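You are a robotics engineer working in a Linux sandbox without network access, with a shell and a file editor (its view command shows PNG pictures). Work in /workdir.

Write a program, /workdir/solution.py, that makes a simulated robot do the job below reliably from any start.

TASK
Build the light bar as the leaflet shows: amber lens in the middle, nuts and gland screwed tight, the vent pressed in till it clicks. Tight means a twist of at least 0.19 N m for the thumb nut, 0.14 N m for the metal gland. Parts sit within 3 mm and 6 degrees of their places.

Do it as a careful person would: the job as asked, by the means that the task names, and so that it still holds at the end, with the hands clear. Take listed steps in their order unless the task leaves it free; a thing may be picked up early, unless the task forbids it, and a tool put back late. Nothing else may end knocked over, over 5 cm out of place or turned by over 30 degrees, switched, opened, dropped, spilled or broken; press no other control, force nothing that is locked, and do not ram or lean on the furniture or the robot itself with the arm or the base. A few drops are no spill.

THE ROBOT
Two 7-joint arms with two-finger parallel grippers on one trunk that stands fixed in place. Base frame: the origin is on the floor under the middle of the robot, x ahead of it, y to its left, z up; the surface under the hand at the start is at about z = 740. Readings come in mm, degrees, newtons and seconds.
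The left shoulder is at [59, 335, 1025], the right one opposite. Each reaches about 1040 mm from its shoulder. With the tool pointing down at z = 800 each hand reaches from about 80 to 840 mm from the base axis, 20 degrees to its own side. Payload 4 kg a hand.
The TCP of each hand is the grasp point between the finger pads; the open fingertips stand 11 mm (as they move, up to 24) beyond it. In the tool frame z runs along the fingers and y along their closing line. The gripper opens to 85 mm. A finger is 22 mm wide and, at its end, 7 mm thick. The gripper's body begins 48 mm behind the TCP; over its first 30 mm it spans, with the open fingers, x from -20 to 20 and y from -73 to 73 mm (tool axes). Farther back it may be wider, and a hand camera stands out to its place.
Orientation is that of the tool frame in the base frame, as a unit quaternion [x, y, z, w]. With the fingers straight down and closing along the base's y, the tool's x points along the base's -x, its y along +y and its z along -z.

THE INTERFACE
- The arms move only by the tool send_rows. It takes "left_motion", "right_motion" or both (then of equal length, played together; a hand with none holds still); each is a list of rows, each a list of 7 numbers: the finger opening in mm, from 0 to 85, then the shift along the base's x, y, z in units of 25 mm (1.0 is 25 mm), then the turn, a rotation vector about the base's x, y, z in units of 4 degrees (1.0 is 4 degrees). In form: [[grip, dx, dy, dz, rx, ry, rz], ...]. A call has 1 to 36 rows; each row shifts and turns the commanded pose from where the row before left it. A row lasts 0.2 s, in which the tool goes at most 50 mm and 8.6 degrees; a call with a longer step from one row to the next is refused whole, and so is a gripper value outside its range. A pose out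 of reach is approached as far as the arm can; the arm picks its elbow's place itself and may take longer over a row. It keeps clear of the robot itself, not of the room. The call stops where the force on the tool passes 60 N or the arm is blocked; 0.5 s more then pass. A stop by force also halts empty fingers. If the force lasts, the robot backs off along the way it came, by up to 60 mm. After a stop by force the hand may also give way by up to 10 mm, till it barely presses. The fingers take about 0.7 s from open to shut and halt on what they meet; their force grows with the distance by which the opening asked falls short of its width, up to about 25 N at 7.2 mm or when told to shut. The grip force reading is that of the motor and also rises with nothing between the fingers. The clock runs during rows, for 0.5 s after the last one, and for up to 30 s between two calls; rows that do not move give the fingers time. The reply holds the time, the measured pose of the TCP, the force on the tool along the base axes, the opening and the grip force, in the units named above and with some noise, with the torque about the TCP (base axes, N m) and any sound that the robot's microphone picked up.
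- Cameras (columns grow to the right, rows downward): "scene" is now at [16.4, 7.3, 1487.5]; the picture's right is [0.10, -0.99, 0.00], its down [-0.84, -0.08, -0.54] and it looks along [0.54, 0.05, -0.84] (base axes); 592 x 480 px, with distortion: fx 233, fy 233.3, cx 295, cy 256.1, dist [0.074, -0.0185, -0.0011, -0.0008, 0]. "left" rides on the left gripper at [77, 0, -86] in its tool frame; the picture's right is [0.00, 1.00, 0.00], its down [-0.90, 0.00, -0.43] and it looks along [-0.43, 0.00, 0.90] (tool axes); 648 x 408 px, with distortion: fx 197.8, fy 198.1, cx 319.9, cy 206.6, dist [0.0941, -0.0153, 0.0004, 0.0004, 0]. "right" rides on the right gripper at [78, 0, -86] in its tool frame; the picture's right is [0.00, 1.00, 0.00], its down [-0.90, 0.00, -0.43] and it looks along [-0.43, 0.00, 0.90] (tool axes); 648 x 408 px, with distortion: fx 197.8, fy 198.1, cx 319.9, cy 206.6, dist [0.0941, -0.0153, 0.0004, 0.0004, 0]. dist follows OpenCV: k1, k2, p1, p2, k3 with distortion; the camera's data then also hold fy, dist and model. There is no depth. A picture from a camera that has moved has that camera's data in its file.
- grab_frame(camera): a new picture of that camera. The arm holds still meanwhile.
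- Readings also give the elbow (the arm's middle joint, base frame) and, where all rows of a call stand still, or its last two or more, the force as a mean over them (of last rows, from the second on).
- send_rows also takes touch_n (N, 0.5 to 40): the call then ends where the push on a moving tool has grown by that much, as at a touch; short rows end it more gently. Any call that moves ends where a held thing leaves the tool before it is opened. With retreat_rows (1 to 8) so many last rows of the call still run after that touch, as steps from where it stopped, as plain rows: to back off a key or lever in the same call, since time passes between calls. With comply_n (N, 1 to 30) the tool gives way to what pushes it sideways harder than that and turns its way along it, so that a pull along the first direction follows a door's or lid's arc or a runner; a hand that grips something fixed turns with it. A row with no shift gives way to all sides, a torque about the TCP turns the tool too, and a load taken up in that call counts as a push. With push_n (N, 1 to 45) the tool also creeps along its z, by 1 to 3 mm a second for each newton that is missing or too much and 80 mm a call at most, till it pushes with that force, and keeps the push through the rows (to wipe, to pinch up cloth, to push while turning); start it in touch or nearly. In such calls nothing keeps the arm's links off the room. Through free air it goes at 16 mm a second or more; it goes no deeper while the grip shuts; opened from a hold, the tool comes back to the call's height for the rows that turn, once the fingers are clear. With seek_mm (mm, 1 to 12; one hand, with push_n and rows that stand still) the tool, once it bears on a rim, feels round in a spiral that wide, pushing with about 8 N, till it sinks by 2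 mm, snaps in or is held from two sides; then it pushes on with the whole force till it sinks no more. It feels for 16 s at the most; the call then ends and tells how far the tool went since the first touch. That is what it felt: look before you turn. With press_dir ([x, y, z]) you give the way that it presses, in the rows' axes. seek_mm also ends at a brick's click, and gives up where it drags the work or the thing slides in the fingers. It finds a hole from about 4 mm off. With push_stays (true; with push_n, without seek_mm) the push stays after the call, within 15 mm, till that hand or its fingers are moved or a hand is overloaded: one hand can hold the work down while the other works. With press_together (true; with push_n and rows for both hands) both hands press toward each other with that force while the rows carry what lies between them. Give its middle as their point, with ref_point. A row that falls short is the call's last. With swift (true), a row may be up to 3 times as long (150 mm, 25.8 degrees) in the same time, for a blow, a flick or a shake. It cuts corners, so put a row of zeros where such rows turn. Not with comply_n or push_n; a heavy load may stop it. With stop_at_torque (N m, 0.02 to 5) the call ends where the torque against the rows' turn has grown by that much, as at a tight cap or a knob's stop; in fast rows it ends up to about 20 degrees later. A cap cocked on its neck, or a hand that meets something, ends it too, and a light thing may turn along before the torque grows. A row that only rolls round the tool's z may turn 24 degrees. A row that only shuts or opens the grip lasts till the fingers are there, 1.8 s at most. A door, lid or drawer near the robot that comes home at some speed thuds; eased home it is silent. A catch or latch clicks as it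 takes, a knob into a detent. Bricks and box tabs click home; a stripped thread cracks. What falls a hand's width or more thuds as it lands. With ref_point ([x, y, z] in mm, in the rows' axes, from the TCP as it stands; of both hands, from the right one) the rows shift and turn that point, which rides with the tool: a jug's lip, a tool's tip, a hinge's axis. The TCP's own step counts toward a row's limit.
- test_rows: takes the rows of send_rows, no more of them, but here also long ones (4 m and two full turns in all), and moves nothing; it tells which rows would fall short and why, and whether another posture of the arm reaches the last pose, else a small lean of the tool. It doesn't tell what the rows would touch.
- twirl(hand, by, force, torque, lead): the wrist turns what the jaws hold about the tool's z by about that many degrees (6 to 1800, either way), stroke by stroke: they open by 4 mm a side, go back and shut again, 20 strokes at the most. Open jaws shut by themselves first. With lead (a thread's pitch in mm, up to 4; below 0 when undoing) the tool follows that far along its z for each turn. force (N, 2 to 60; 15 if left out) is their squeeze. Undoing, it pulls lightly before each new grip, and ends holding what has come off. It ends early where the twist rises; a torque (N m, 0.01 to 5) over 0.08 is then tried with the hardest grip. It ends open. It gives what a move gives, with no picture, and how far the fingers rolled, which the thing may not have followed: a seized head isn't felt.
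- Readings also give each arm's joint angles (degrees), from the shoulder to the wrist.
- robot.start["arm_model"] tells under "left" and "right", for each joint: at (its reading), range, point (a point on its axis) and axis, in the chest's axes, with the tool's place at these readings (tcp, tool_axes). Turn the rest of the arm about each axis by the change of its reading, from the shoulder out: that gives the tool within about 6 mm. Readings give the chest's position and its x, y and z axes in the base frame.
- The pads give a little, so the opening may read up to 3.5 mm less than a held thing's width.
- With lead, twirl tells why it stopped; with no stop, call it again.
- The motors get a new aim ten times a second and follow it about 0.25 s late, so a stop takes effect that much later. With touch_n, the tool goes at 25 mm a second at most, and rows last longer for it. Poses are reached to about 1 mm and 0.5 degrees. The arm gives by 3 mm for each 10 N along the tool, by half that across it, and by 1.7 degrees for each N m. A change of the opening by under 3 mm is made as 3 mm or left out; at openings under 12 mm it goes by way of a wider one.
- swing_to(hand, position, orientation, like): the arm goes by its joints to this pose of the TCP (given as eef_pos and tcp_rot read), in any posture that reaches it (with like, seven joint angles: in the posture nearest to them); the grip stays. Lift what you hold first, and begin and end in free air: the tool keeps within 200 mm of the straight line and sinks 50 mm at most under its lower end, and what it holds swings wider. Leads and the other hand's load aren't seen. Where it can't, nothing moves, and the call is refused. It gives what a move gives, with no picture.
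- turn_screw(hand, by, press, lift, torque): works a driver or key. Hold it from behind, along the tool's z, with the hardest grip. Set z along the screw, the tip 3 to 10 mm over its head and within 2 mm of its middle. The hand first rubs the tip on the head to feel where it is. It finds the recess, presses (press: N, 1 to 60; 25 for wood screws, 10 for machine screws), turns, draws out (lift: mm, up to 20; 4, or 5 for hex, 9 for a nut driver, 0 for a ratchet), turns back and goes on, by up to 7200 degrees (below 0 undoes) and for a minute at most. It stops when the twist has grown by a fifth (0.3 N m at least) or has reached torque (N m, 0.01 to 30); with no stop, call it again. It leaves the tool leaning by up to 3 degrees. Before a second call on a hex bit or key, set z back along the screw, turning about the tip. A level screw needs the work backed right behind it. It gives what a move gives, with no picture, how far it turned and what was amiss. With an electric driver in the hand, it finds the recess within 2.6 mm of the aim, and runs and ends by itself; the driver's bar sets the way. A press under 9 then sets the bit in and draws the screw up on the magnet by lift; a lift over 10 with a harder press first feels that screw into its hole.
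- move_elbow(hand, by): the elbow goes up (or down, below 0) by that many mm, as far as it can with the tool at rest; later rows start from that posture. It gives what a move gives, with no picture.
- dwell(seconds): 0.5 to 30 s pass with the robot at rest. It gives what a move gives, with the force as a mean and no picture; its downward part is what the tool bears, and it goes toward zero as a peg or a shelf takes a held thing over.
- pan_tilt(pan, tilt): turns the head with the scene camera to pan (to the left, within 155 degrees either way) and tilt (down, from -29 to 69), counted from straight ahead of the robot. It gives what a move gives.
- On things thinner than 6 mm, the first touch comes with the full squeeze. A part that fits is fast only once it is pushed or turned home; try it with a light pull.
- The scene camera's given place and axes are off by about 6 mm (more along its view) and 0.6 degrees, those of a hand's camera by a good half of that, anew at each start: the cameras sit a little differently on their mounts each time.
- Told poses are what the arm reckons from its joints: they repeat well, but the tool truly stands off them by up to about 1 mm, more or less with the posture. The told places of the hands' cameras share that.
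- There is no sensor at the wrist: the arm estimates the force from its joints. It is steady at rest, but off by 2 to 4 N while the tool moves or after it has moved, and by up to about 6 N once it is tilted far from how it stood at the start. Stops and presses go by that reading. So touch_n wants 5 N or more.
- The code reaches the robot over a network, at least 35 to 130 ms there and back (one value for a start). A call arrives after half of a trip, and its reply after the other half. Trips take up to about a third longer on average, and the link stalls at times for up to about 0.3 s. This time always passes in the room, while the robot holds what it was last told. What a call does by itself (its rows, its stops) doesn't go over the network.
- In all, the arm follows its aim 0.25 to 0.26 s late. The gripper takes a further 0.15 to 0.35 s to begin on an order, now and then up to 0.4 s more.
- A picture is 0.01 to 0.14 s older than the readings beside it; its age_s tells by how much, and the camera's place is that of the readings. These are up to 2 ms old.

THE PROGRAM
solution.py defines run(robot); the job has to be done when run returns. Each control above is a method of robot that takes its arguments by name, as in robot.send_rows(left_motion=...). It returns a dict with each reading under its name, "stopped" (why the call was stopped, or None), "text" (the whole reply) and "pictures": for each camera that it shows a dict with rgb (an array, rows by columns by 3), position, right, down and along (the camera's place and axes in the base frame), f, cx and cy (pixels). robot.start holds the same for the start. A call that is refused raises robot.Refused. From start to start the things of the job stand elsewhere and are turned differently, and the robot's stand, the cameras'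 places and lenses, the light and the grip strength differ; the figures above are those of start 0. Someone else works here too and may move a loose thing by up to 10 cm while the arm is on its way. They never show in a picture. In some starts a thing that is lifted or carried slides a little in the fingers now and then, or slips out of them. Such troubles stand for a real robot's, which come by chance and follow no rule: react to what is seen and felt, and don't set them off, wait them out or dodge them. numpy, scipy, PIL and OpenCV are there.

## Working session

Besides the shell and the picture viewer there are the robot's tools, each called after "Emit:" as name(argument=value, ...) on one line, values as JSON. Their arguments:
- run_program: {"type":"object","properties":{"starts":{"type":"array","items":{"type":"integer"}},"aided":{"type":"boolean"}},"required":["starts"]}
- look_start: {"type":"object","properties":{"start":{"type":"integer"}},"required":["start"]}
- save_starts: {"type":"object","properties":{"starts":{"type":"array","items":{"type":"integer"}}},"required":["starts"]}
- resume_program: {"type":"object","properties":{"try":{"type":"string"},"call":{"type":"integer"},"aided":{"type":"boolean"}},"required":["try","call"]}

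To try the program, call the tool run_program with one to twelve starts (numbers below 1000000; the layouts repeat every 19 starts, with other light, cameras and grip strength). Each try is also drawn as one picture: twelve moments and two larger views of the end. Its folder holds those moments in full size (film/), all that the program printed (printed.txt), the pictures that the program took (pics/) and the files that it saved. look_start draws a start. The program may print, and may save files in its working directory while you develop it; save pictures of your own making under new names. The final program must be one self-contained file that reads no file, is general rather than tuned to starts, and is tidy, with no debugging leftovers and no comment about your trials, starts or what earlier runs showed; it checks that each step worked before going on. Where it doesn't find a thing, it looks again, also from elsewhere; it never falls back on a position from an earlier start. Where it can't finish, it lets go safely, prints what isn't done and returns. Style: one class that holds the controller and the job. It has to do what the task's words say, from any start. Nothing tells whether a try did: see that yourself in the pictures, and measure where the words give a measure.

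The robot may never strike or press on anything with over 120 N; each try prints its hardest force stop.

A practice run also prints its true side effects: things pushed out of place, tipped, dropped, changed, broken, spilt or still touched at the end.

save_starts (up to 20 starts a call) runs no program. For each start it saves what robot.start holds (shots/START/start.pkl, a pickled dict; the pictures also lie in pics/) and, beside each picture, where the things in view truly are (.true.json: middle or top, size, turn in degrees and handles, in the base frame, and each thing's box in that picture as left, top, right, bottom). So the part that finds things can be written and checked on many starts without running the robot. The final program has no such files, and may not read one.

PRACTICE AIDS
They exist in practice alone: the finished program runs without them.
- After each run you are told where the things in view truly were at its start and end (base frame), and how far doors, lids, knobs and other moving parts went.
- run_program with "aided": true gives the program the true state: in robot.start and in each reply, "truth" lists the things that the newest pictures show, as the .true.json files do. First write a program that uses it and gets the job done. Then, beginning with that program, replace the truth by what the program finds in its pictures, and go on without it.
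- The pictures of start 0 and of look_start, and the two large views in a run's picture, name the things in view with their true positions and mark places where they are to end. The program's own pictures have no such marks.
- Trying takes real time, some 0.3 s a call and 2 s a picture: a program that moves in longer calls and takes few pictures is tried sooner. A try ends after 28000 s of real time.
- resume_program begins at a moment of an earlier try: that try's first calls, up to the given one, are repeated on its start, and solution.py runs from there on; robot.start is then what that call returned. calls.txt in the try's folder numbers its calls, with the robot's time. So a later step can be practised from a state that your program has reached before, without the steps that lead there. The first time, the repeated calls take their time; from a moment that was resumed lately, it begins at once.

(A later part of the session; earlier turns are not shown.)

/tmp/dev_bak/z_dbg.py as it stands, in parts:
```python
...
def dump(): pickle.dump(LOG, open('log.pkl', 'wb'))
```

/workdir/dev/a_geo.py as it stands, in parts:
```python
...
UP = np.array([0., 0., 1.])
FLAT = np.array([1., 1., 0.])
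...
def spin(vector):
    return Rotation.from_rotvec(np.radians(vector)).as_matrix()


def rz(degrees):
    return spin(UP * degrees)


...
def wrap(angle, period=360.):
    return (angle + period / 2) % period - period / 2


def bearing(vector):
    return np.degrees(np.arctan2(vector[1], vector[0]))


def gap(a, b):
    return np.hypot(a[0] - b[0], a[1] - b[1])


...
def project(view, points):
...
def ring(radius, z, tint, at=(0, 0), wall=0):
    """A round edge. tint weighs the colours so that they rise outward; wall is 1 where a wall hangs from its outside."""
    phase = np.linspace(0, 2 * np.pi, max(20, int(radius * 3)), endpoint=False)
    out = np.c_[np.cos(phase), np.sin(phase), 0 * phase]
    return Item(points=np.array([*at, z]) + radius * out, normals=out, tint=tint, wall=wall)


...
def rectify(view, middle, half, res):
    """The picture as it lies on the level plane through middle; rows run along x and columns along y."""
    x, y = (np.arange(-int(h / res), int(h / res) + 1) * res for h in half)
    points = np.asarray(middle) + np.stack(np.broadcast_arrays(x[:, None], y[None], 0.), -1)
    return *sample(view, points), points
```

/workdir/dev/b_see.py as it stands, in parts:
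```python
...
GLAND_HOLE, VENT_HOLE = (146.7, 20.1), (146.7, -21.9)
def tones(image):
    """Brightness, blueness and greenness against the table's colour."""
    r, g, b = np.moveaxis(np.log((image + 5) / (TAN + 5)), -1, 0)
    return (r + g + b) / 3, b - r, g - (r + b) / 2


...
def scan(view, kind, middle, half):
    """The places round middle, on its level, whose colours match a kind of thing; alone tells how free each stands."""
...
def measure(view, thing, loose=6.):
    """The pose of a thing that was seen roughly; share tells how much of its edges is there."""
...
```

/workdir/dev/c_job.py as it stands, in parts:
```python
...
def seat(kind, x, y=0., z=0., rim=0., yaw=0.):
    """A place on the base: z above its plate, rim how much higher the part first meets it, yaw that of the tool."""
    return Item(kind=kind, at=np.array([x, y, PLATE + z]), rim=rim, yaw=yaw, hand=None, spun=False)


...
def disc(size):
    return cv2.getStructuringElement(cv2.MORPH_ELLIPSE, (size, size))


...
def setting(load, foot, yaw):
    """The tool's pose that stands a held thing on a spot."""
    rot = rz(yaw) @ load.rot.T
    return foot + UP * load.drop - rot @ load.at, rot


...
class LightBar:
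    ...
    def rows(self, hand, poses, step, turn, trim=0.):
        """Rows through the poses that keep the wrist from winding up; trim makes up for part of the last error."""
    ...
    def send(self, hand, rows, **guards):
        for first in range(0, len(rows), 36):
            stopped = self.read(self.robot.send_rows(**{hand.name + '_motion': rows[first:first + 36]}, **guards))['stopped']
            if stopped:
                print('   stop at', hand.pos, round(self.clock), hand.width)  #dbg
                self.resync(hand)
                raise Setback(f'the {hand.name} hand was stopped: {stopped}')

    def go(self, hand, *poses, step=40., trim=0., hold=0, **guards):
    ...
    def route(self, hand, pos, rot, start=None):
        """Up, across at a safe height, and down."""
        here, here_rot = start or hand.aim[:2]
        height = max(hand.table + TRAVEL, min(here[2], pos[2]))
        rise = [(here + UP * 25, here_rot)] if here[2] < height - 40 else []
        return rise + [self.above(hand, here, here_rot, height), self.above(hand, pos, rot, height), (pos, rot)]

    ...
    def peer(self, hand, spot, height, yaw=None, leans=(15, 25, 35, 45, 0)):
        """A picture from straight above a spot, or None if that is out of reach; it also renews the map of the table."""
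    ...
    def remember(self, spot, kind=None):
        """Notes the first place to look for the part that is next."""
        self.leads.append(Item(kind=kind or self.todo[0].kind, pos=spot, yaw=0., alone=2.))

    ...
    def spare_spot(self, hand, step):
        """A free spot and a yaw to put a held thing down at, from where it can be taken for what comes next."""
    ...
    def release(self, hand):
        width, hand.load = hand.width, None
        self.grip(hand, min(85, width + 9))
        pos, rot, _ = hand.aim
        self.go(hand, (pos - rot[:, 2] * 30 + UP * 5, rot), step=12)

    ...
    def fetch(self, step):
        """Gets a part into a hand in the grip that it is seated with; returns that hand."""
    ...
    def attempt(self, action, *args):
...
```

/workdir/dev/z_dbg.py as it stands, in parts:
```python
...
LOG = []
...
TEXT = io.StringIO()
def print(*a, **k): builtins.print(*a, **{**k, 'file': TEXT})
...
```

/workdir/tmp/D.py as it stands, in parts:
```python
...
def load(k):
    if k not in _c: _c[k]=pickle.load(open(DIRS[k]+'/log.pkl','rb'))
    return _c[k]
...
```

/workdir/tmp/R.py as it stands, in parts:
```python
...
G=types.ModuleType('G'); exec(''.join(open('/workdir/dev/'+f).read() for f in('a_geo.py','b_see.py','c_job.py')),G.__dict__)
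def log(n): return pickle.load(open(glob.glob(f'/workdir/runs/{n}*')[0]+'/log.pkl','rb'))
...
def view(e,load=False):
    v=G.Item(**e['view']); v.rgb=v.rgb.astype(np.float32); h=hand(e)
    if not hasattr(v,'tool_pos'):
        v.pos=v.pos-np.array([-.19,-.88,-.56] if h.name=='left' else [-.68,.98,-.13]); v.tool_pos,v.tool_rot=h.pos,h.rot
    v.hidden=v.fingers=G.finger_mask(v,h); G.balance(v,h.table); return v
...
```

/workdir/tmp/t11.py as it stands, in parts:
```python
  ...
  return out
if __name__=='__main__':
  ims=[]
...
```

```bash
cd /workdir; cp -r dev dev_036; cat > dev/z_drop.py <<'E'

def run(robot):
    rng = np.random.default_rng(int(robot.start['left_eef_pos'][0] * 10))
    try:
        job = LightBar(robot)
        all(job.attempt(action, hand) for action in (job.park, job.calibrate) for hand in job.hands); job.attempt(job.find_base)
        robot.pan_tilt(pan=150, tilt=-20); robot.grab_frame(camera='scene')
        job.todo = [s for s in job.todo if s.kind not in ('gasket', 'hood', 'gland')]
        job.todo = job.todo[::-1] + [seat('vent', *VENT_HOLE, yaw=90)]
        while job.todo:
            step = job.todo[0]
            print('STEP', step.kind, round(job.clock))
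            try:
                hand = job.fetch(step)
                spot, yaw = job.spare_spot(hand, step)
                pos, rot = setting(hand.load, spot, yaw)
                pos = pos * FLAT + UP * (hand.table + rng.uniform(115, 145))
                way = rz(bearing(spot - hand.shoulder) + rng.choice([-90, 90]) + rng.uniform(-30, 30))[:, 0]
                job.go(hand, *job.route(hand, pos - way * 125, rot), hold=1)
                rows, hand.aim = job.rows(hand, [(pos + way * 70, rot)], 40, 8)
                hand.opening = hand.load.width + 10
                for r in rows[1:]: r[0] = float(hand.opening)
                hand.load = None
                with contextlib.suppress(Setback): job.send(hand, rows)
                job.peer(hand, spot, 175)
                names = dict(flood='lens', amber='lens', module='LED').get(step.kind, step.kind)
                T = sorted([t for t in job.reply['truth'] if names.lower() in t['name'].lower() and 'centre' in t], key=lambda t: gap(t['centre'], spot))
                print('DROPPED', step.kind, spot.round(), [(t['name'], t['centre'], t['tilt']) for t in T[:1]])
                if T and gap(T[0]['centre'], spot) < 200 and T[0]['centre'][2] > 700:
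                    c = np.array(T[0]['centre'], float)
                    job.peer(hand, c, 175); LOG[-1]['dropped'] = (step.kind, T[0])
                    if T[0]['tilt'] > 10:
                        job.peer(hand, c + rz(rng.uniform(0, 360))[:, 0] * 90, 130); LOG[-1]['dropped2'] = (step.kind, T[0])
                    else: job.remember(c, step.kind); job.leads[-1].alone = .79
            except (Setback, robot.Refused) as why:
                print('Setback:', why)
                for h in job.hands:
                    if h.load: job.release(h)
            job.todo.pop(0)
    except Exception: print(traceback.format_exc())
    finally:
        pickle.dump(LOG, open('log.pkl', 'wb')); open('dev.txt', 'w').write(TEXT.getvalue())
E
cat dev/a_geo.py dev/b_see.py dev/c_job.py dev/z_dbg.py dev/z_drop.py > solution.py; python3 - <<'E'
import pickle
L=pickle.load(open('/workdir/runs/036_start3/log.pkl','rb'))
for t in L[0]['truth']: print({k:v for k,v in t.items() if k!='boxes'}) if t['name'] in ('reflector cup',) and 0 else print(t['name'],end='; ')
print(L[0]['truth'][3])
E
```

```text
finned lamp base; potted driver; led module; reflector cup; flood lens; led module; reflector cup; amber lens; led module; reflector cup; flood lens; lamp gasket; lamp hood; thumb nut; thumb nut; thumb nut; {'name': 'reflector cup', 'centre': [483.0, 247.0, 752.0], 'size': [38.0, 38.0, 25.0], 'yaw': -52.0, 'tilt': 0, 'foot_top_z': [740.0, 765.0]}
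```

Emit:
run_program(starts=[0,4,7,11,13,15,16,19,20,21], aided=true)

```text
start 0: the program ran to its end; ended at 578 s after 445 calls; force stops 0; side effects: none; picture: runs/037_start0/film.png
truly, at the start (base frame, mm): finned lamp base middle [542.0, 15.0, 759.0], turned -92.0 degrees; potted driver middle [710.0, 231.0, 751.0], turned 23.0 degrees; led module middle [573.0, 434.0, 744.0], turned -170.0 degrees; reflector cup middle [637.0, 341.0, 752.0], turned -138.0 degrees; flood lens middle [558.0, 344.0, 749.0], turned -5.0 degrees; led module middle [475.0, 490.0, 744.0], turned 105.0 degrees; reflector cup middle [445.0, 236.0, 752.0], turned 176.0 degrees; amber lens middle [398.0, 379.0, 749.0], turned -50.0 degrees; led module middle [360.0, 303.0, 744.0], turned -23.0 degrees; reflector cup middle [636.0, 168.0, 752.0], turned -6.0 degrees; flood lens middle [642.0, 231.0, 749.0], turned 12.0 degrees; lamp gasket middle [411.0, -29.0, 754.0], turned -84.0 degrees; lamp hood middle [686.0, -15.0, 761.0], turned -90.0 degrees; thumb nut middle [618.0, -224.0, 749.0], turned -94.0 degrees; thumb nut middle [717.0, -226.0, 749.0], turned -122.0 degrees; thumb nut middle [317.0, -128.0, 749.0], turned 158.0 degrees
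truly, at the end (base frame, mm): finned lamp base middle [542.0, 15.0, 759.0], turned -92.0 degrees; potted driver middle [587.0, 266.0, 751.0], turned -2.0 degrees; reflector cup middle [692.0, 394.0, 753.0], turned -118.0 degrees; led module middle [686.0, 487.0, 744.0], turned -1.0 degrees; amber lens middle [525.0, 361.0, 749.0], turned -51.0 degrees; led module middle [458.0, 286.0, 744.0], turned 9.0 degrees; reflector cup middle [615.0, 325.0, 754.0], turned 53.0 degrees; flood lens middle [410.0, 419.0, 749.0], turned 75.0 degrees; lamp gasket middle [411.0, -29.0, 754.0], turned -84.0 degrees; lamp hood middle [686.0, -15.0, 761.0], turned -90.0 degrees; thumb nut middle [648.0, -509.0, 749.0], turned 96.0 degrees; thumb nut middle [586.0, 502.0, 752.0], turned 61.0 degrees; metal gland middle [449.0, -248.0, 752.0], turned 57.0 degrees; breather vent middle [661.0, -427.0, 750.0], turned -32.0 degrees; fittings block middle [550.0, -290.0, 747.0], turned -90.0 degrees; gasket rest middle [411.0, -29.0, 746.0], turned -84.0 degrees

start 4: the program ran to its end; ended at 586 s after 440 calls; force stops 0; side effects: none; picture: runs/037_start4/film.png
truly, at the start (base frame, mm): finned lamp base middle [575.0, -2.0, 759.0], turned -90.0 degrees; potted driver middle [499.0, 218.0, 751.0], turned 42.0 degrees; led module middle [423.0, 364.0, 744.0], turned -90.0 degrees; reflector cup middle [588.0, 373.0, 752.0], turned 95.0 degrees; flood lens middle [525.0, 370.0, 749.0], turned 26.0 degrees; led module middle [460.0, 292.0, 744.0], turned -101.0 degrees; reflector cup middle [705.0, 285.0, 752.0], turned -45.0 degrees; amber lens middle [535.0, 509.0, 749.0], turned -128.0 degrees; led module middle [416.0, 193.0, 744.0], turned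 14.0 degrees; reflector cup middle [776.0, 395.0, 752.0], turned 89.0 degrees; flood lens middle [599.0, 227.0, 749.0], turned -92.0 degrees; lamp gasket middle [457.0, 9.0, 754.0], turned -94.0 degrees; lamp hood middle [701.0, 37.0, 761.0], turned 90.0 degrees; thumb nut middle [490.0, -207.0, 749.0], turned 144.0 degrees; thumb nut middle [500.0, -387.0, 749.0], turned 99.0 degrees; thumb nut middle [537.0, -320.0, 749.0], turned -105.0 degrees
truly, at the end (base frame, mm):

start 7: the program ran to its end; ended at 518 s after 406 calls; force stops 0; side effects: none; picture: runs/037_start7/film.png
truly, at the start (base frame, mm): finned lamp base middle [561.0, -27.0, 759.0], turned -93.0 degrees; potted driver middle [404.0, 168.0, 751.0], turned 122.0 degrees; led module middle [467.0, 353.0, 744.0], turned -140.0 degrees; reflector cup middle [429.0, 429.0, 752.0], turned -69.0 degrees; flood lens middle [726.0, 335.0, 749.0], turned -120.0 degrees; led module middle [419.0, 279.0, 744.0], turned 24.0 degrees; reflector cup middle [709.0, 414.0, 752.0], turned 160.0 degrees; amber lens middle [709.0, 239.0, 749.0], turned -66.0 degrees; led module middle [644.0, 311.0, 744.0], turned -20.0 degrees; reflector cup middle [531.0, 261.0, 752.0], turned -35.0 degrees; flood lens middle [488.0, 195.0, 749.0], turned 20.0 degrees; lamp gasket middle [438.0, -46.0, 754.0], turned -90.0 degrees; lamp hood middle [709.0, 44.0, 761.0], turned 94.0 degrees; thumb nut middle [410.0, -344.0, 749.0], turned 94.0 degrees; thumb nut middle [415.0, -418.0, 749.0], turned 177.0 degrees; thumb nut middle [760.0, -412.0, 749.0], turned -128.0 degrees
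truly, at the end (base frame, mm): finned lamp base middle [561.0, -27.0, 759.0], turned -93.0 degrees; potted driver middle [436.0, 294.0, 751.0], turned 175.0 degrees; led module middle [361.0, 496.0, 759.0], turned -8.0 degrees; reflector cup middle [433.0, 499.0, 754.0], turned 14.0 degrees; led module middle [426.0, 353.0, 744.0], turned -1.0 degrees; flood lens middle [566.0, 406.0, 749.0], turned 26.0 degrees; lamp gasket middle [438.0, -46.0, 754.0], turned -90.0 degrees; lamp hood middle [709.0, 44.0, 761.0], turned 94.0 degrees; thumb nut middle [410.0, -698.0, 749.0], turned -109.0 degrees; thumb nut middle [437.0, -335.0, 749.0], turned -152.0 degrees; thumb nut middle [671.0, -478.0, 749.0], turned -141.0 degrees; thumb nut middle [700.0, -348.0, 749.0], turned -128.0 degrees; metal gland middle [487.0, -397.0, 752.0], turned 52.0 degrees; breather vent middle [551.0, -393.0, 749.0], turned -31.0 degrees; fittings block middle [600.0, -340.0, 747.0], turned -90.0 degrees; leaflet middle [923.0, -157.0, 873.0], turned -87.0 degrees

start 11: the program ran to its end; ended at 779 s after 536 calls; force stops 0; side effects: none; picture: runs/037_start11/film.png
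truly, at the start (base frame, mm): finned lamp base middle [514.0, 42.0, 759.0], turned -87.0 degrees; potted driver middle [695.0, 209.0, 751.0], turned -38.0 degrees; led module middle [527.0, 318.0, 744.0], turned -36.0 degrees; reflector cup middle [541.0, 399.0, 752.0], turned -177.0 degrees; flood lens middle [586.0, 461.0, 749.0], turned -29.0 degrees; led module middle [331.0, 421.0, 744.0], turned 39.0 degrees; reflector cup middle [421.0, 523.0, 752.0], turned -134.0 degrees; amber lens middle [396.0, 358.0, 749.0], turned 98.0 degrees; led module middle [390.0, 240.0, 744.0], turned 132.0 degrees; reflector cup middle [624.0, 272.0, 752.0], turned 48.0 degrees; flood lens middle [614.0, 187.0, 749.0], turned 5.0 degrees; lamp gasket middle [389.0, 53.0, 754.0], turned -93.0 degrees; lamp hood middle [672.0, -6.0, 761.0], turned 103.0 degrees; thumb nut middle [356.0, -317.0, 749.0], turned 143.0 degrees; thumb nut middle [443.0, -201.0, 749.0], turned 150.0 degrees; thumb nut middle [348.0, -130.0, 749.0], turned 23.0 degrees
truly, at the end (base frame, mm): finned lamp base middle [514.0, 42.0, 759.0], turned -87.0 degrees; potted driver middle [604.0, 249.0, 751.0], turned 4.0 degrees; led module middle [440.0, 336.0, 744.0], turned 0.0 degrees; reflector cup middle [485.0, 393.0, 754.0], turned -144.0 degrees; flood lens middle [634.0, 572.0, 749.0], turned -13.0 degrees; led module middle [601.0, 450.0, 744.0], turned 0.0 degrees; amber lens middle [568.0, 645.0, 749.0], turned 144.0 degrees; led module middle [584.0, 422.0, 751.0], turned 175.0 degrees; reflector cup middle [681.0, 372.0, 753.0], turned 65.0 degrees; lamp gasket middle [389.0, 53.0, 754.0], turned -93.0 degrees; lamp hood middle [672.0, -6.0, 761.0], turned 103.0 degrees; thumb nut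 middle [439.0, -261.0, 749.0], turned -140.0 degrees; thumb nut middle [463.0, -357.0, 749.0], turned 137.0 degrees; thumb nut middle [432.0, -202.0, 749.0], turned 11.0 degrees; thumb nut middle [653.0, 404.0, 752.0], turned -5.0 degrees; breather vent middle [582.0, -356.0, 749.0], turned -174.0 degrees

start 13: the program ran to its end; ended at 537 s after 413 calls; force stops 0; side effects: none; picture: runs/037_start13/film.png
truly, at the start (base frame, mm): finned lamp base middle [581.0, 4.0, 759.0], turned -95.0 degrees; potted driver middle [428.0, 304.0, 751.0], turned 154.0 degrees; led module middle [653.0, 390.0, 744.0], turned 22.0 degrees; reflector cup middle [465.0, 471.0, 752.0], turned -141.0 degrees; flood lens middle [602.0, 327.0, 749.0], turned 10.0 degrees; led module middle [427.0, 233.0, 744.0], turned 57.0 degrees; reflector cup middle [688.0, 181.0, 752.0], turned -113.0 degrees; amber lens middle [722.0, 317.0, 749.0], turned -135.0 degrees; led module middle [414.0, 389.0, 744.0], turned -32.0 degrees; reflector cup middle [499.0, 276.0, 752.0], turned 162.0 degrees; flood lens middle [582.0, 241.0, 749.0], turned -112.0 degrees; lamp gasket middle [449.0, 23.0, 754.0], turned -91.0 degrees; lamp hood middle [759.0, -5.0, 761.0], turned -89.0 degrees; thumb nut middle [672.0, -333.0, 749.0], turned -117.0 degrees; thumb nut middle [535.0, -318.0, 749.0], turned -57.0 degrees; thumb nut middle [492.0, -241.0, 749.0], turned -59.0 degrees
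truly, at the end (base frame, mm): potted driver middle [479.0, 313.0, 751.0], turned 151.0 degrees; led module middle [464.0, -216.0, 744.0], turned 0.0 degrees; led module middle [434.0, 206.0, 744.0], turned -31.0 degrees; reflector cup middle [512.0, 499.0, 753.0], turned -130.0 degrees; lamp gasket middle [449.0, 23.0, 754.0], turned -91.0 degrees; thumb nut middle [529.0, -428.0, 749.0], turned -52.0 degrees; thumb nut middle [423.0, -311.0, 752.0], turned -83.0 degrees; metal gland middle [421.0, -190.0, 752.0], turned -100.0 degrees; breather vent middle [428.0, -501.0, 749.0], turned 137.0 degrees

start 15: the program ran to its end; ended at 598 s after 447 calls; force stops 0; side effects: none; picture: runs/037_start15/film.png
truly, at the start (base frame, mm): finned lamp base middle [571.0, -134.0, 759.0], turned -95.0 degrees; potted driver middle [576.0, 112.0, 751.0], turned 86.0 degrees; led module middle [433.0, 203.0, 744.0], turned 71.0 degrees; reflector cup middle [726.0, 195.0, 752.0], turned -78.0 degrees; flood lens middle [650.0, 184.0, 749.0], turned -156.0 degrees; led module middle [411.0, 280.0, 744.0], turned -52.0 degrees; reflector cup middle [489.0, 135.0, 752.0], turned 86.0 degrees; amber lens middle [519.0, 364.0, 749.0], turned 115.0 degrees; led module middle [641.0, 276.0, 744.0], turned 151.0 degrees; reflector cup middle [438.0, 361.0, 752.0], turned -44.0 degrees; flood lens middle [723.0, 128.0, 749.0], turned 44.0 degrees; lamp gasket middle [431.0, -99.0, 754.0], turned -91.0 degrees; lamp hood middle [695.0, -120.0, 761.0], turned -91.0 degrees; thumb nut middle [459.0, -310.0, 749.0], turned -70.0 degrees; thumb nut middle [382.0, -369.0, 749.0], turned -126.0 degrees; thumb nut middle [687.0, -352.0, 749.0], turned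 -138.0 degrees
truly, at the end (base frame, mm): finned lamp base middle [571.0, -134.0, 759.0], turned -95.0 degrees; potted driver middle [639.0, 229.0, 751.0], turned 178.0 degrees; reflector cup middle [676.0, 352.0, 753.0], turned -65.0 degrees; flood lens middle [574.0, 361.0, 749.0], turned -156.0 degrees; led module middle [444.0, 413.0, 744.0], turned 2.0 degrees; reflector cup middle [664.0, -506.0, 754.0], turned 19.0 degrees; amber lens middle [515.0, 215.0, 749.0], turned 117.0 degrees; led module middle [465.0, 286.0, 744.0], turned -179.0 degrees; flood lens middle [423.0, 146.0, 749.0], turned 83.0 degrees; lamp gasket middle [431.0, -99.0, 754.0], turned -91.0 degrees; lamp hood middle [695.0, -120.0, 761.0], turned -91.0 degrees; thumb nut middle [427.0, -556.0, 749.0], turned 104.0 degrees; thumb nut middle [655.0, -380.0, 749.0], turned 150.0 degrees; thumb nut middle [496.0, -609.0, 749.0], turned 178.0 degrees; metal gland middle [496.0, -413.0, 752.0], turned 149.0 degrees; breather vent middle [595.0, -640.0, 749.0], turned -43.0 degrees

start 16: the program ran to its end; ended at 591 s after 437 calls; force stops 0; side effects: none; picture: runs/037_start16/film.png
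truly, at the start (base frame, mm): finned lamp base middle [582.0, -51.0, 759.0], turned -90.0 degrees; potted driver middle [487.0, 124.0, 751.0], turned 89.0 degrees; led module middle [395.0, 189.0, 744.0], turned 73.0 degrees; reflector cup middle [651.0, 465.0, 752.0], turned -92.0 degrees; flood lens middle [455.0, 434.0, 749.0], turned -109.0 degrees; led module middle [497.0, 258.0, 744.0], turned -158.0 degrees; reflector cup middle [681.0, 109.0, 752.0], turned -169.0 degrees; amber lens middle [642.0, 225.0, 749.0], turned 17.0 degrees; led module middle [531.0, 182.0, 744.0], turned 98.0 degrees; reflector cup middle [767.0, 199.0, 752.0], turned 37.0 degrees; flood lens middle [596.0, 161.0, 749.0], turned 165.0 degrees; lamp gasket middle [445.0, -50.0, 754.0], turned -90.0 degrees; lamp hood middle [698.0, -105.0, 761.0], turned -89.0 degrees; thumb nut middle [397.0, -443.0, 749.0], turned 126.0 degrees; thumb nut middle [687.0, -436.0, 749.0], turned 107.0 degrees; thumb nut middle [403.0, -260.0, 749.0], turned 1.0 degrees
truly, at the end (base frame, mm): finned lamp base middle [582.0, -51.0, 759.0], turned -90.0 degrees; potted driver middle [618.0, 173.0, 751.0], turned -171.0 degrees; led module middle [450.0, 220.0, 744.0], turned 59.0 degrees; reflector cup middle [570.0, 413.0, 753.0], turned -56.0 degrees; led module middle [446.0, 362.0, 744.0], turned -168.0 degrees; reflector cup middle [550.0, 328.0, 754.0], turned -46.0 degrees; amber lens middle [641.0, 356.0, 749.0], turned 51.0 degrees; led module middle [556.0, 232.0, 744.0], turned 122.0 degrees; reflector cup middle [665.0, 263.0, 753.0], turned 59.0 degrees; flood lens middle [660.0, 295.0, 749.0], turned -96.0 degrees; lamp gasket middle [445.0, -50.0, 754.0], turned -90.0 degrees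; lamp hood middle [698.0, -105.0, 761.0], turned -89.0 degrees; thumb nut middle [431.0, -599.0, 749.0], turned 130.0 degrees; thumb nut middle [452.0, -430.0, 752.0], turned -30.0 degrees; thumb nut middle [538.0, -414.0, 749.0], turned -173.0 degrees; metal gland middle [480.0, -297.0, 752.0], turned -157.0 degrees

start 19: the program ran to its end; ended at 647 s after 460 calls; force stops 0; side effects: none; picture: runs/037_start19/film.png
truly, at the start (base frame, mm): finned lamp base middle [542.0, 15.0, 759.0], turned -92.0 degrees; potted driver middle [710.0, 231.0, 751.0], turned 23.0 degrees; led module middle [573.0, 434.0, 744.0], turned -170.0 degrees; reflector cup middle [638.0, 340.0, 752.0], turned -138.0 degrees; flood lens middle [558.0, 344.0, 749.0], turned -5.0 degrees; led module middle [475.0, 490.0, 744.0], turned 105.0 degrees; reflector cup middle [445.0, 236.0, 752.0], turned 176.0 degrees; amber lens middle [398.0, 379.0, 749.0], turned -50.0 degrees; led module middle [360.0, 303.0, 744.0], turned -23.0 degrees; reflector cup middle [636.0, 168.0, 752.0], turned -6.0 degrees; flood lens middle [642.0, 231.0, 749.0], turned 12.0 degrees; lamp gasket middle [411.0, -29.0, 754.0], turned -84.0 degrees; lamp hood middle [686.0, -16.0, 761.0], turned -90.0 degrees; thumb nut middle [618.0, -224.0, 749.0], turned -94.0 degrees; thumb nut middle [717.0, -227.0, 749.0], turned -122.0 degrees; thumb nut middle [317.0, -128.0, 749.0], turned 158.0 degrees
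truly, at the end (base frame, mm): finned lamp base middle [542.0, 15.0, 759.0], turned -92.0 degrees; potted driver middle [582.0, 442.0, 751.0], turned 30.0 degrees; led module middle [665.0, 338.0, 744.0], turned -179.0 degrees; reflector cup middle [486.0, 658.0, 754.0], turned -108.0 degrees; flood lens middle [683.0, 492.0, 749.0], turned -13.0 degrees; led module middle [426.0, 403.0, 744.0], turned 3.0 degrees; reflector cup middle [584.0, 569.0, 754.0], turned -141.0 degrees; amber lens middle [525.0, 294.0, 749.0], turned -57.0 degrees; led module middle [423.0, 262.0, 744.0], turned -28.0 degrees; reflector cup middle [629.0, 293.0, 753.0], turned 16.0 degrees; flood lens middle [436.0, 336.0, 749.0], turned 55.0 degrees; lamp gasket middle [411.0, -29.0, 754.0], turned -84.0 degrees; lamp hood middle [686.0, -16.0, 761.0], turned -90.0 degrees; thumb nut middle [489.0, 515.0, 749.0], turned 20.0 degrees; thumb nut middle [696.0, -425.0, 752.0], turned -140.0 degrees; breather vent middle [657.0, -268.0, 749.0], turned 14.0 degrees

start 20: the program ran to its end; ended at 536 s after 419 calls; force stops 0; side effects: none; picture: runs/037_start20/film.png
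truly, at the start (base frame, mm): finned lamp base middle [513.0, -128.0, 759.0], turned -87.0 degrees; potted driver middle [462.0, 346.0, 751.0], turned 51.0 degrees; led module middle [407.0, 222.0, 744.0], turned -4.0 degrees; reflector cup middle [568.0, 207.0, 752.0], turned 96.0 degrees; flood lens middle [677.0, 226.0, 749.0], turned -121.0 degrees; led module middle [445.0, 126.0, 744.0], turned 180.0 degrees; reflector cup middle [637.0, 40.0, 752.0], turned 87.0 degrees; amber lens middle [495.0, 231.0, 749.0], turned 41.0 degrees; led module middle [364.0, 142.0, 744.0], turned -47.0 degrees; reflector cup middle [345.0, 305.0, 752.0], turned -13.0 degrees; flood lens middle [624.0, 136.0, 749.0], turned 79.0 degrees; lamp gasket middle [389.0, -68.0, 754.0], turned -87.0 degrees; lamp hood middle [645.0, -220.0, 761.0], turned -89.0 degrees; thumb nut middle [382.0, -331.0, 749.0], turned -141.0 degrees; thumb nut middle [486.0, -478.0, 749.0], turned 0.0 degrees; thumb nut middle [393.0, -471.0, 749.0], turned 167.0 degrees
truly, at the end (base frame, mm): finned lamp base middle [513.0, -128.0, 759.0], turned -87.0 degrees; potted driver middle [424.0, 212.0, 751.0], turned -7.0 degrees; led module middle [457.0, 144.0, 744.0], turned -38.0 degrees; led module middle [462.0, 457.0, 744.0], turned 30.0 degrees; lamp gasket middle [389.0, -68.0, 754.0], turned -87.0 degrees; thumb nut middle [414.0, -620.0, 749.0], turned -2.0 degrees; thumb nut middle [609.0, -509.0, 749.0], turned 154.0 degrees; thumb nut middle [514.0, -571.0, 749.0], turned 133.0 degrees; breather vent middle [522.0, -690.0, 750.0], turned -86.0 degrees; fittings block middle [550.0, -390.0, 747.0], turned -90.0 degrees

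start 21: the program ran to its end; ended at 566 s after 428 calls; force stops 0; side effects: none; picture: runs/037_start21/film.png
truly, at the start (base frame, mm): finned lamp base middle [573.0, -106.0, 759.0], turned -84.0 degrees; potted driver middle [681.0, 202.0, 751.0], turned 68.0 degrees; led module middle [466.0, 363.0, 744.0], turned 151.0 degrees; reflector cup middle [648.0, 128.0, 752.0], turned 37.0 degrees; flood lens middle [676.0, 340.0, 749.0], turned 177.0 degrees; led module middle [421.0, 210.0, 744.0], turned -113.0 degrees; reflector cup middle [754.0, 157.0, 752.0], turned 43.0 degrees; amber lens middle [492.0, 179.0, 749.0], turned -171.0 degrees; led module middle [469.0, 291.0, 744.0], turned 180.0 degrees; reflector cup middle [378.0, 85.0, 752.0], turned -93.0 degrees; flood lens middle [579.0, 128.0, 749.0], turned 87.0 degrees; lamp gasket middle [425.0, -137.0, 754.0], turned -92.0 degrees; lamp hood middle [695.0, -107.0, 761.0], turned -90.0 degrees; thumb nut middle [507.0, -538.0, 749.0], turned 108.0 degrees; thumb nut middle [393.0, -433.0, 749.0], turned 88.0 degrees; thumb nut middle [444.0, -353.0, 749.0], turned 142.0 degrees
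truly, at the end (base frame, mm): finned lamp base middle [573.0, -106.0, 759.0], turned -84.0 degrees; potted driver middle [479.0, 230.0, 751.0], turned -8.0 degrees; led module middle [428.0, 487.0, 744.0], turned -153.0 degrees; flood lens middle [592.0, 245.0, 749.0], turned -149.0 degrees; led module middle [440.0, 126.0, 744.0], turned -116.0 degrees; amber lens middle [620.0, 385.0, 749.0], turned -118.0 degrees; led module middle [497.0, 387.0, 744.0], turned -177.0 degrees; reflector cup middle [600.0, 195.0, 754.0], turned -75.0 degrees; flood lens middle [488.0, 144.0, 749.0], turned 100.0 degrees; lamp gasket middle [425.0, -137.0, 754.0], turned -92.0 degrees; thumb nut middle [480.0, -617.0, 749.0], turned 125.0 degrees; thumb nut middle [524.0, -560.0, 751.0], turned -42.0 degrees; breather vent middle [477.0, -410.0, 750.0], turned 11.0 degrees; fittings block middle [600.0, -390.0, 747.0], turned -90.0 degrees; gasket rest middle [425.0, -137.0, 746.0], turned -92.0 degrees
```

```bash
cd /workdir; ls runs | tail -12; python3 - <<'E'
import glob,re,collections
D=collections.defaultdict(list)
for f in sorted(glob.glob('runs/037_start*/dev.txt')):
    for l in open(f):
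        m=re.search(r"DROPPED (\w+) .*?\[\('.*?', \[(.*?)\], (\d+)\)\]",l)
        if m: D[m[1]].append((int(m[3]),int(float(m[2].split(',')[2]))))
        elif 'DROPPED' in l: D[l.split('DROPPED')[1].split()[0]].append(None)
for k,v in D.items(): print(k,len(v),dict(collections.Counter(v)))
E
grep -h -o "Setback:.*" runs/037_start*/dev.txt | cut -c1-110 | sort | uniq -c; grep -l Traceback runs/037_start*/dev.txt
```

```text
036_start8
036_start9
037_start0
037_start11
037_start13
037_start15
037_start16
037_start19
037_start20
037_start21
037_start4
037_start7
vent 15 {(0, 750): 7, (90, 749): 4, None: 4}
nut 38 {(0, 749): 22, (180, 749): 9, (90, 752): 5, (148, 754): 1, (55, 751): 1}
flood 20 {(0, 749): 20}
amber 10 {(0, 749): 10}
cup 29 {(0, 753): 9, (59, 754): 18, (7, 753): 1, (37, 755): 1}
module 26 {(0, 744): 24, (19, 751): 1, (90, 759): 1}
driver 9 {(0, 751): 7, (180, 751): 1, None: 1}
      1 Setback: the cup is not where it was seen
      1 Setback: the driver is not where it was seen
      1 Setback: the left hand was stopped: stopped in row 10 (left hand): the held thing left the tool; the commanded
      1 Setback: the left hand was stopped: stopped in row 5 (left hand): the held thing left the tool; the commanded 
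      2 Setback: the left hand was stopped: stopped in row 8 (left hand): the held thing left the tool; the commanded 
      1 Setback: the nut has moved
      1 Setback: the nut is not where it was seen
      1 Setback: the right hand was stopped: stopped in row 10 (right hand): the held thing left the tool; the command
      4 Setback: the vent is not where it was seen
      2 Setback: the views of the left camera do not agree
```

```bash
cd /workdir/tmp; cat > t41.py <<'E'
from R import *
E=[]
for f in sorted(glob.glob('/workdir/runs/037_start*/log.pkl')):
    L=pickle.load(open(f,'rb'))
    for i,e in enumerate(L):
        if 'dropped' in e:
            e['run']=f.split('/')[-2][4:]+':'+str(i); e['second']=L[i+1] if i+1<len(L) and 'dropped2' in L[i+1] else None; E.append(e)
pickle.dump(E,open('drops.pkl','wb'))
ims=[]; cnt={}
for e in sorted(E,key=lambda e:(e['dropped'][0],e['dropped'][1]['tilt'])):
    k,t=e['dropped']; key=(k,t['tilt']); cnt[key]=cnt.get(key,0)+1
    if cnt[key]>(2 if t['tilt'] else 1) or (not t['tilt'] and k not in('nut','driver','vent')): continue
    for x in (e,e['second']):
        if x is None: continue
        v=view(x); c=G.project(v,np.array([t['centre']],float))[0]
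        im=cv2.getRectSubPix(v.rgb,(64,64),(float(c[0]),float(c[1])))
        im=np.ascontiguousarray(cv2.resize(np.clip(im,0,255).astype(np.uint8),(192,192),interpolation=cv2.INTER_CUBIC)[::-1,::-1,::-1]); cv2.putText(im,f"{k} {t['tilt']} {e['run'][5:]}",(3,14),0,.45,(0,255,0),1); ims.append(im)
n=8
while len(ims)%n: ims.append(0*ims[0])
cv2.imwrite('a.png',np.vstack([np.hstack(ims[j:j+n]) for j in range(0,len(ims),n)]))
E
python3 t41.py; grep -h -B3 "do not agree" ../runs/037_start*/dev.txt | cut -c1-250; grep -h -B2 "left the tool" ../runs/037_start*/dev.txt | cut -c1-120
```

```text
   [0 survey]   [1 calibrate]   [2 calibrate]   [3 calibrate]   [4 calibrate]   [5 calibrate]   [6 calibrate]   [7 calibrate]   [8 calibrate]   calibrate left [  1.58  -1.04  -1.96   0.05   0.24  -0.47 388.2   54.7  752.33  87.65  -0.02] [0.28 1.06]
Setback: the views of the left camera do not agree
   [9 survey]   [10 calibrate]   unflip left [-90.7, -58.5, -90.0, 93.7, -58.4, 88.3, -66.2]
   unflipped [379.6 540.  999.3] [-23.4, 12.9, 12.4, 100.9, -2.8, 66.6, 36.5]
   [11 calibrate]   [12 calibrate]   [13 calibrate]   [14 calibrate]   [15 calibrate]   [16 calibrate]   [17 calibrate]   calibrate left [  1.82  -2.    -1.49  -0.09   0.06  -0.32 388.56  54.06 751.92  87.4    0.01] [0.24 1.14]
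Setback: the views of the left camera do not agree
   took module err [ 0.1 -0.3 -0.7] width 38.1
   [88 take:held]   stop at [650.3 352.2 871.6] 460 28.3
Setback: the left hand was stopped: stopped in row 5 (left hand): the held thing left the tool; the commanded pose is no
--
   [83 take:held]    heard: thud
   stop at [418.9 417.7 870.5] 412 28.1
Setback: the left hand was stopped: stopped in row 8 (left hand): the held thing left the tool; the commanded pose is no
--
   [92 take:held]    heard: thud
   stop at [570.8 261.4 872.2] 470 28.1
Setback: the left hand was stopped: stopped in row 8 (left hand): the held thing left the tool; the commanded pose is no
--
   took module err [ 0.6 -0.2 -1. ] width 38.0
   [86 take:held]   stop at [377.1 540.5 870.8] 425 28.5
Setback: the left hand was stopped: stopped in row 10 (left hand): the held thing left the tool; the commanded pose is n
--
   [104 take:held]    heard: thud
   stop at [ 589.2 -389.2  871.9] 515 8.8
Setback: the right hand was stopped: stopped in row 10 (right hand): the held thing left the tool; the commanded pose is
```

View /workdir/tmp/a.png

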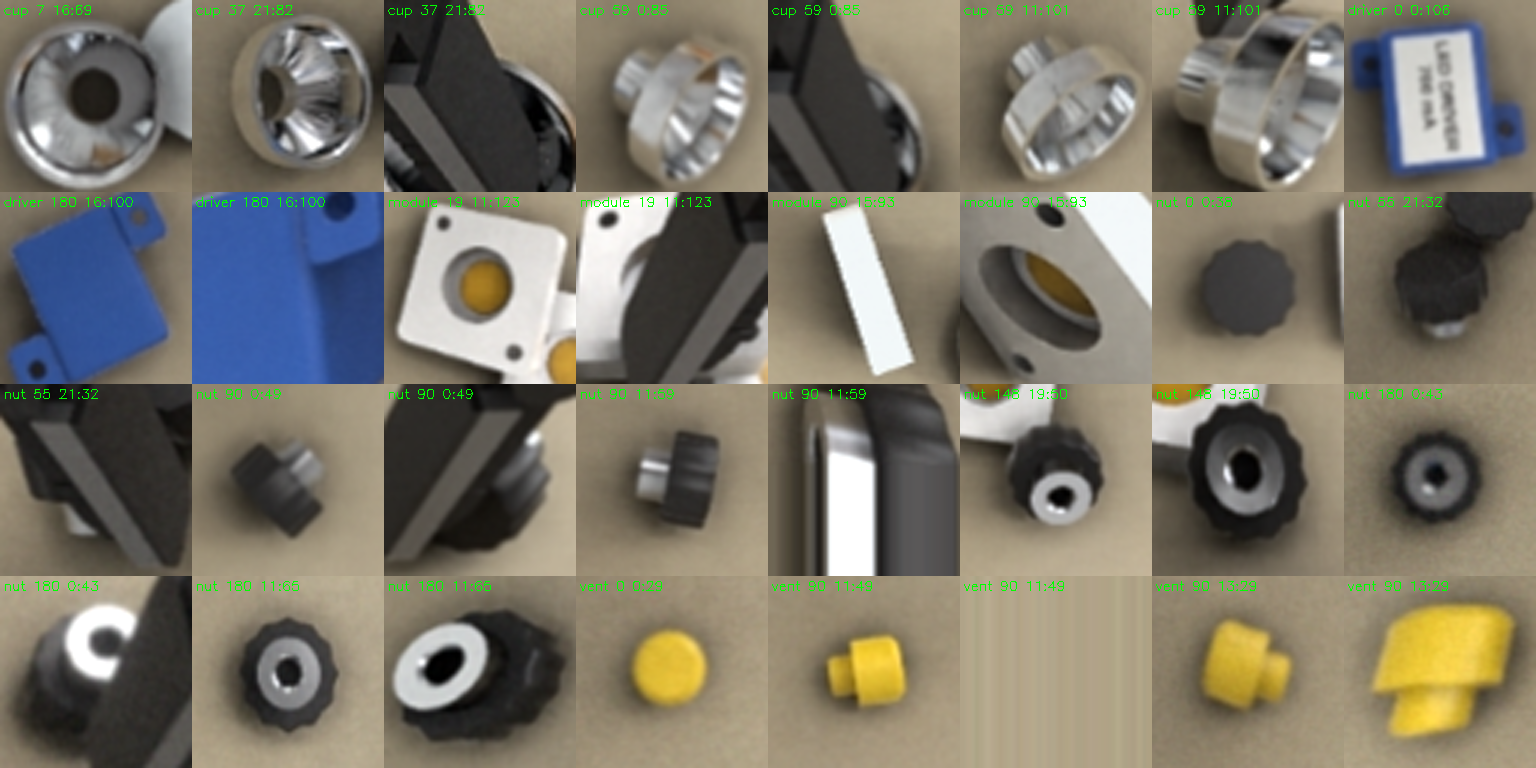

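```bash
cd /workdir/tmp; grep -h "DROPPED vent" ../runs/037_start*/dev.txt | grep -v "breather" | cut -c1-150; cat > t42.py <<'E'
from R import *
import time
globals().update({k:v for k,v in vars(G).items() if not k.startswith('__') and k not in('view','hand','log')})
SH=dict(cup=(59,18.3,[(8.9,-20.8,-4),(19,-4,4)]),nut=(90,12,[(7,-12.9,-5.9),(12,-5.9,5.9)]),vent=(90,9,[(5,-13.25,-6.75),(9,-6.75,6.75)]))
def mf(v,kind,middle,tilt=None):
    t,lift,cyl=SH[kind]; tilt=t if tilt is None else tilt
    centre=middle+UP*lift
    image,valid,points=rectify(v,centre,(45,45),.6)
    light,blue,_=tones(image)
    body=np.float32(np.clip(np.maximum(abs(blue)/.08-.5,(light-.12)/.1),0,1))
    poses=[]
    for yaw in np.arange(0,360 if tilt else 1,5.):
        shape=np.zeros((111,111),np.uint8)
        for r,*ends in cyl:
            p=centre+np.vstack([ring(r,z,None).points for z in ends])@(rz(yaw)@spin([0,tilt,0])).T
            p=v.pos+(p-v.pos)*(centre[2]-v.pos[2])/(p[:,2:]-v.pos[2])
            cv2.fillConvexPoly(shape,cv2.convexHull(np.int32((p-centre)[:,1::-1]/.6+55.5)),1)
        rim=cv2.dilate(shape,disc(13))-shape
        score=cv2.filter2D(body,-1,np.float32(shape/shape.sum()-rim/rim.sum()))
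        peak=np.unravel_index(score.argmax(),score.shape)
        poses.append(Item(pos=points[peak]-UP*lift,yaw=yaw,share=score[peak],shape=shape,peak=peak,image=image,body=body))
    return max(poses,key=lambda p:p.share),poses
if __name__=='__main__':
  E=pickle.load(open('drops.pkl','rb')); ims=[]; up={}
  for e in sorted(E,key=lambda e:(e['dropped'][0],e['dropped'][1]['tilt'])):
    k,t=e['dropped']
    if k not in SH: continue
    v=view(e); m=np.array([*t['centre'][:2],e['hand']['table']])
    t0=time.time(); b,P=mf(v,k,m); dt=time.time()-t0; u,_=mf(v,k,m,0)
    opp=max(p.share for p in P if abs(wrap(p.yaw-b.yaw))>60)
    f=measure(v,Item(kind=k,pos=m,yaw=0.))
    sc=[s for s in scan(v,k,m,60) if gap(s.pos,m)<25]
    row=(round(float(b.share),2),round(float(opp),2),round(float(u.share),2),round(f.share,2),len(sc))
    up.setdefault((k,t['tilt']),[]).append(row)
    if t['tilt'] in(0,180): continue
    im=np.clip(b.image,0,255).astype(np.uint8); im=cv2.resize(im,None,fx=1,fy=1)
    bd=np.repeat(np.uint8(b.body*255)[...,None],3,2)
    cs,_=cv2.findContours(b.shape,cv2.RETR_EXTERNAL,cv2.CHAIN_APPROX_NONE)
    for x in (im,bd): cv2.drawContours(x,cs,-1,(255,0,0),1,offset=(int(b.peak[1])-55,int(b.peak[0])-55))
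    ims.append(np.hstack([im[20:-20,20:-20],bd[20:-20,20:-20]])[:,:,::-1])
  for k,r in up.items():
    r=np.array(r); print(k,len(r),'side,opp,round,edge,scan  min',r.min(0),'max',r.max(0),'margin',(r[:,0]-r[:,1]).min().round(2),(r[:,0]-r[:,2]).min().round(2),(r[:,0]-r[:,2]).max().round(2))
  print(dt); n=7
  while len(ims)%n: ims.append(0*ims[0])
  cv2.imwrite('a.png',np.vstack([np.hstack(ims[j:j+n]) for j in range(0,len(ims),n)]))
E
python3 t42.py
```

```text
   [27 run]DROPPED vent [ 488. -392.  740.] []
   [112 run]DROPPED vent [ 464. -512.  740.] []
   [27 run]DROPPED vent [ 512. -416.  740.] []
   [109 run]DROPPED vent [ 680. -416.  740.] []
('cup', 0) 9 side,opp,round,edge,scan  min [0.44 0.44 0.6  0.72 1.  ] max [0.51 0.49 0.76 0.82 1.  ] margin 0.0 -0.29 -0.09
('cup', 7) 1 side,opp,round,edge,scan  min [0.44 0.41 0.55 0.52 1.  ] max [0.44 0.41 0.55 0.52 1.  ] margin 0.03 -0.11 -0.11
('cup', 37) 1 side,opp,round,edge,scan  min [0.72 0.67 0.78 0.35 1.  ] max [0.72 0.67 0.78 0.35 1.  ] margin 0.05 -0.06 -0.06
('cup', 59) 18 side,opp,round,edge,scan  min [0.74 0.69 0.62 0.2  0.  ] max [0.83 0.81 0.73 0.29 1.  ] margin 0.0 0.09 0.15
('nut', 0) 22 side,opp,round,edge,scan  min [0.7  0.69 0.84 0.81 1.  ] max [0.76 0.75 0.91 1.   1.  ] margin 0.0 -0.19 -0.1
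('nut', 55) 1 side,opp,round,edge,scan  min [0.72 0.7  0.82 0.72 0.  ] max [0.72 0.7  0.82 0.72 0.  ] margin 0.02 -0.1 -0.1
('nut', 90) 5 side,opp,round,edge,scan  min [0.81 0.78 0.72 0.42 0.  ] max [0.89 0.81 0.77 0.5  0.  ] margin 0.03 0.08 0.13
('nut', 148) 1 side,opp,round,edge,scan  min [0.65 0.61 0.67 0.56 0.  ] max [0.65 0.61 0.67 0.56 0.  ] margin 0.04 -0.02 -0.02
('nut', 180) 9 side,opp,round,edge,scan  min [0.73 0.73 0.79 0.36 0.  ] max [0.78 0.77 0.87 0.53 0.  ] margin 0.0 -0.14 -0.02
('vent', 0) 7 side,opp,round,edge,scan  min [0.63 0.63 0.46 1.   1.  ] max [0.73 0.73 0.56 1.   1.  ] margin 0.0 0.17 0.19
('vent', 90) 4 side,opp,round,edge,scan  min [0.61 0.6  0.49 0.37 1.  ] max [0.65 0.64 0.53 0.44 1.  ] margin 0.0 0.11 0.13
0.2640116214752197
```

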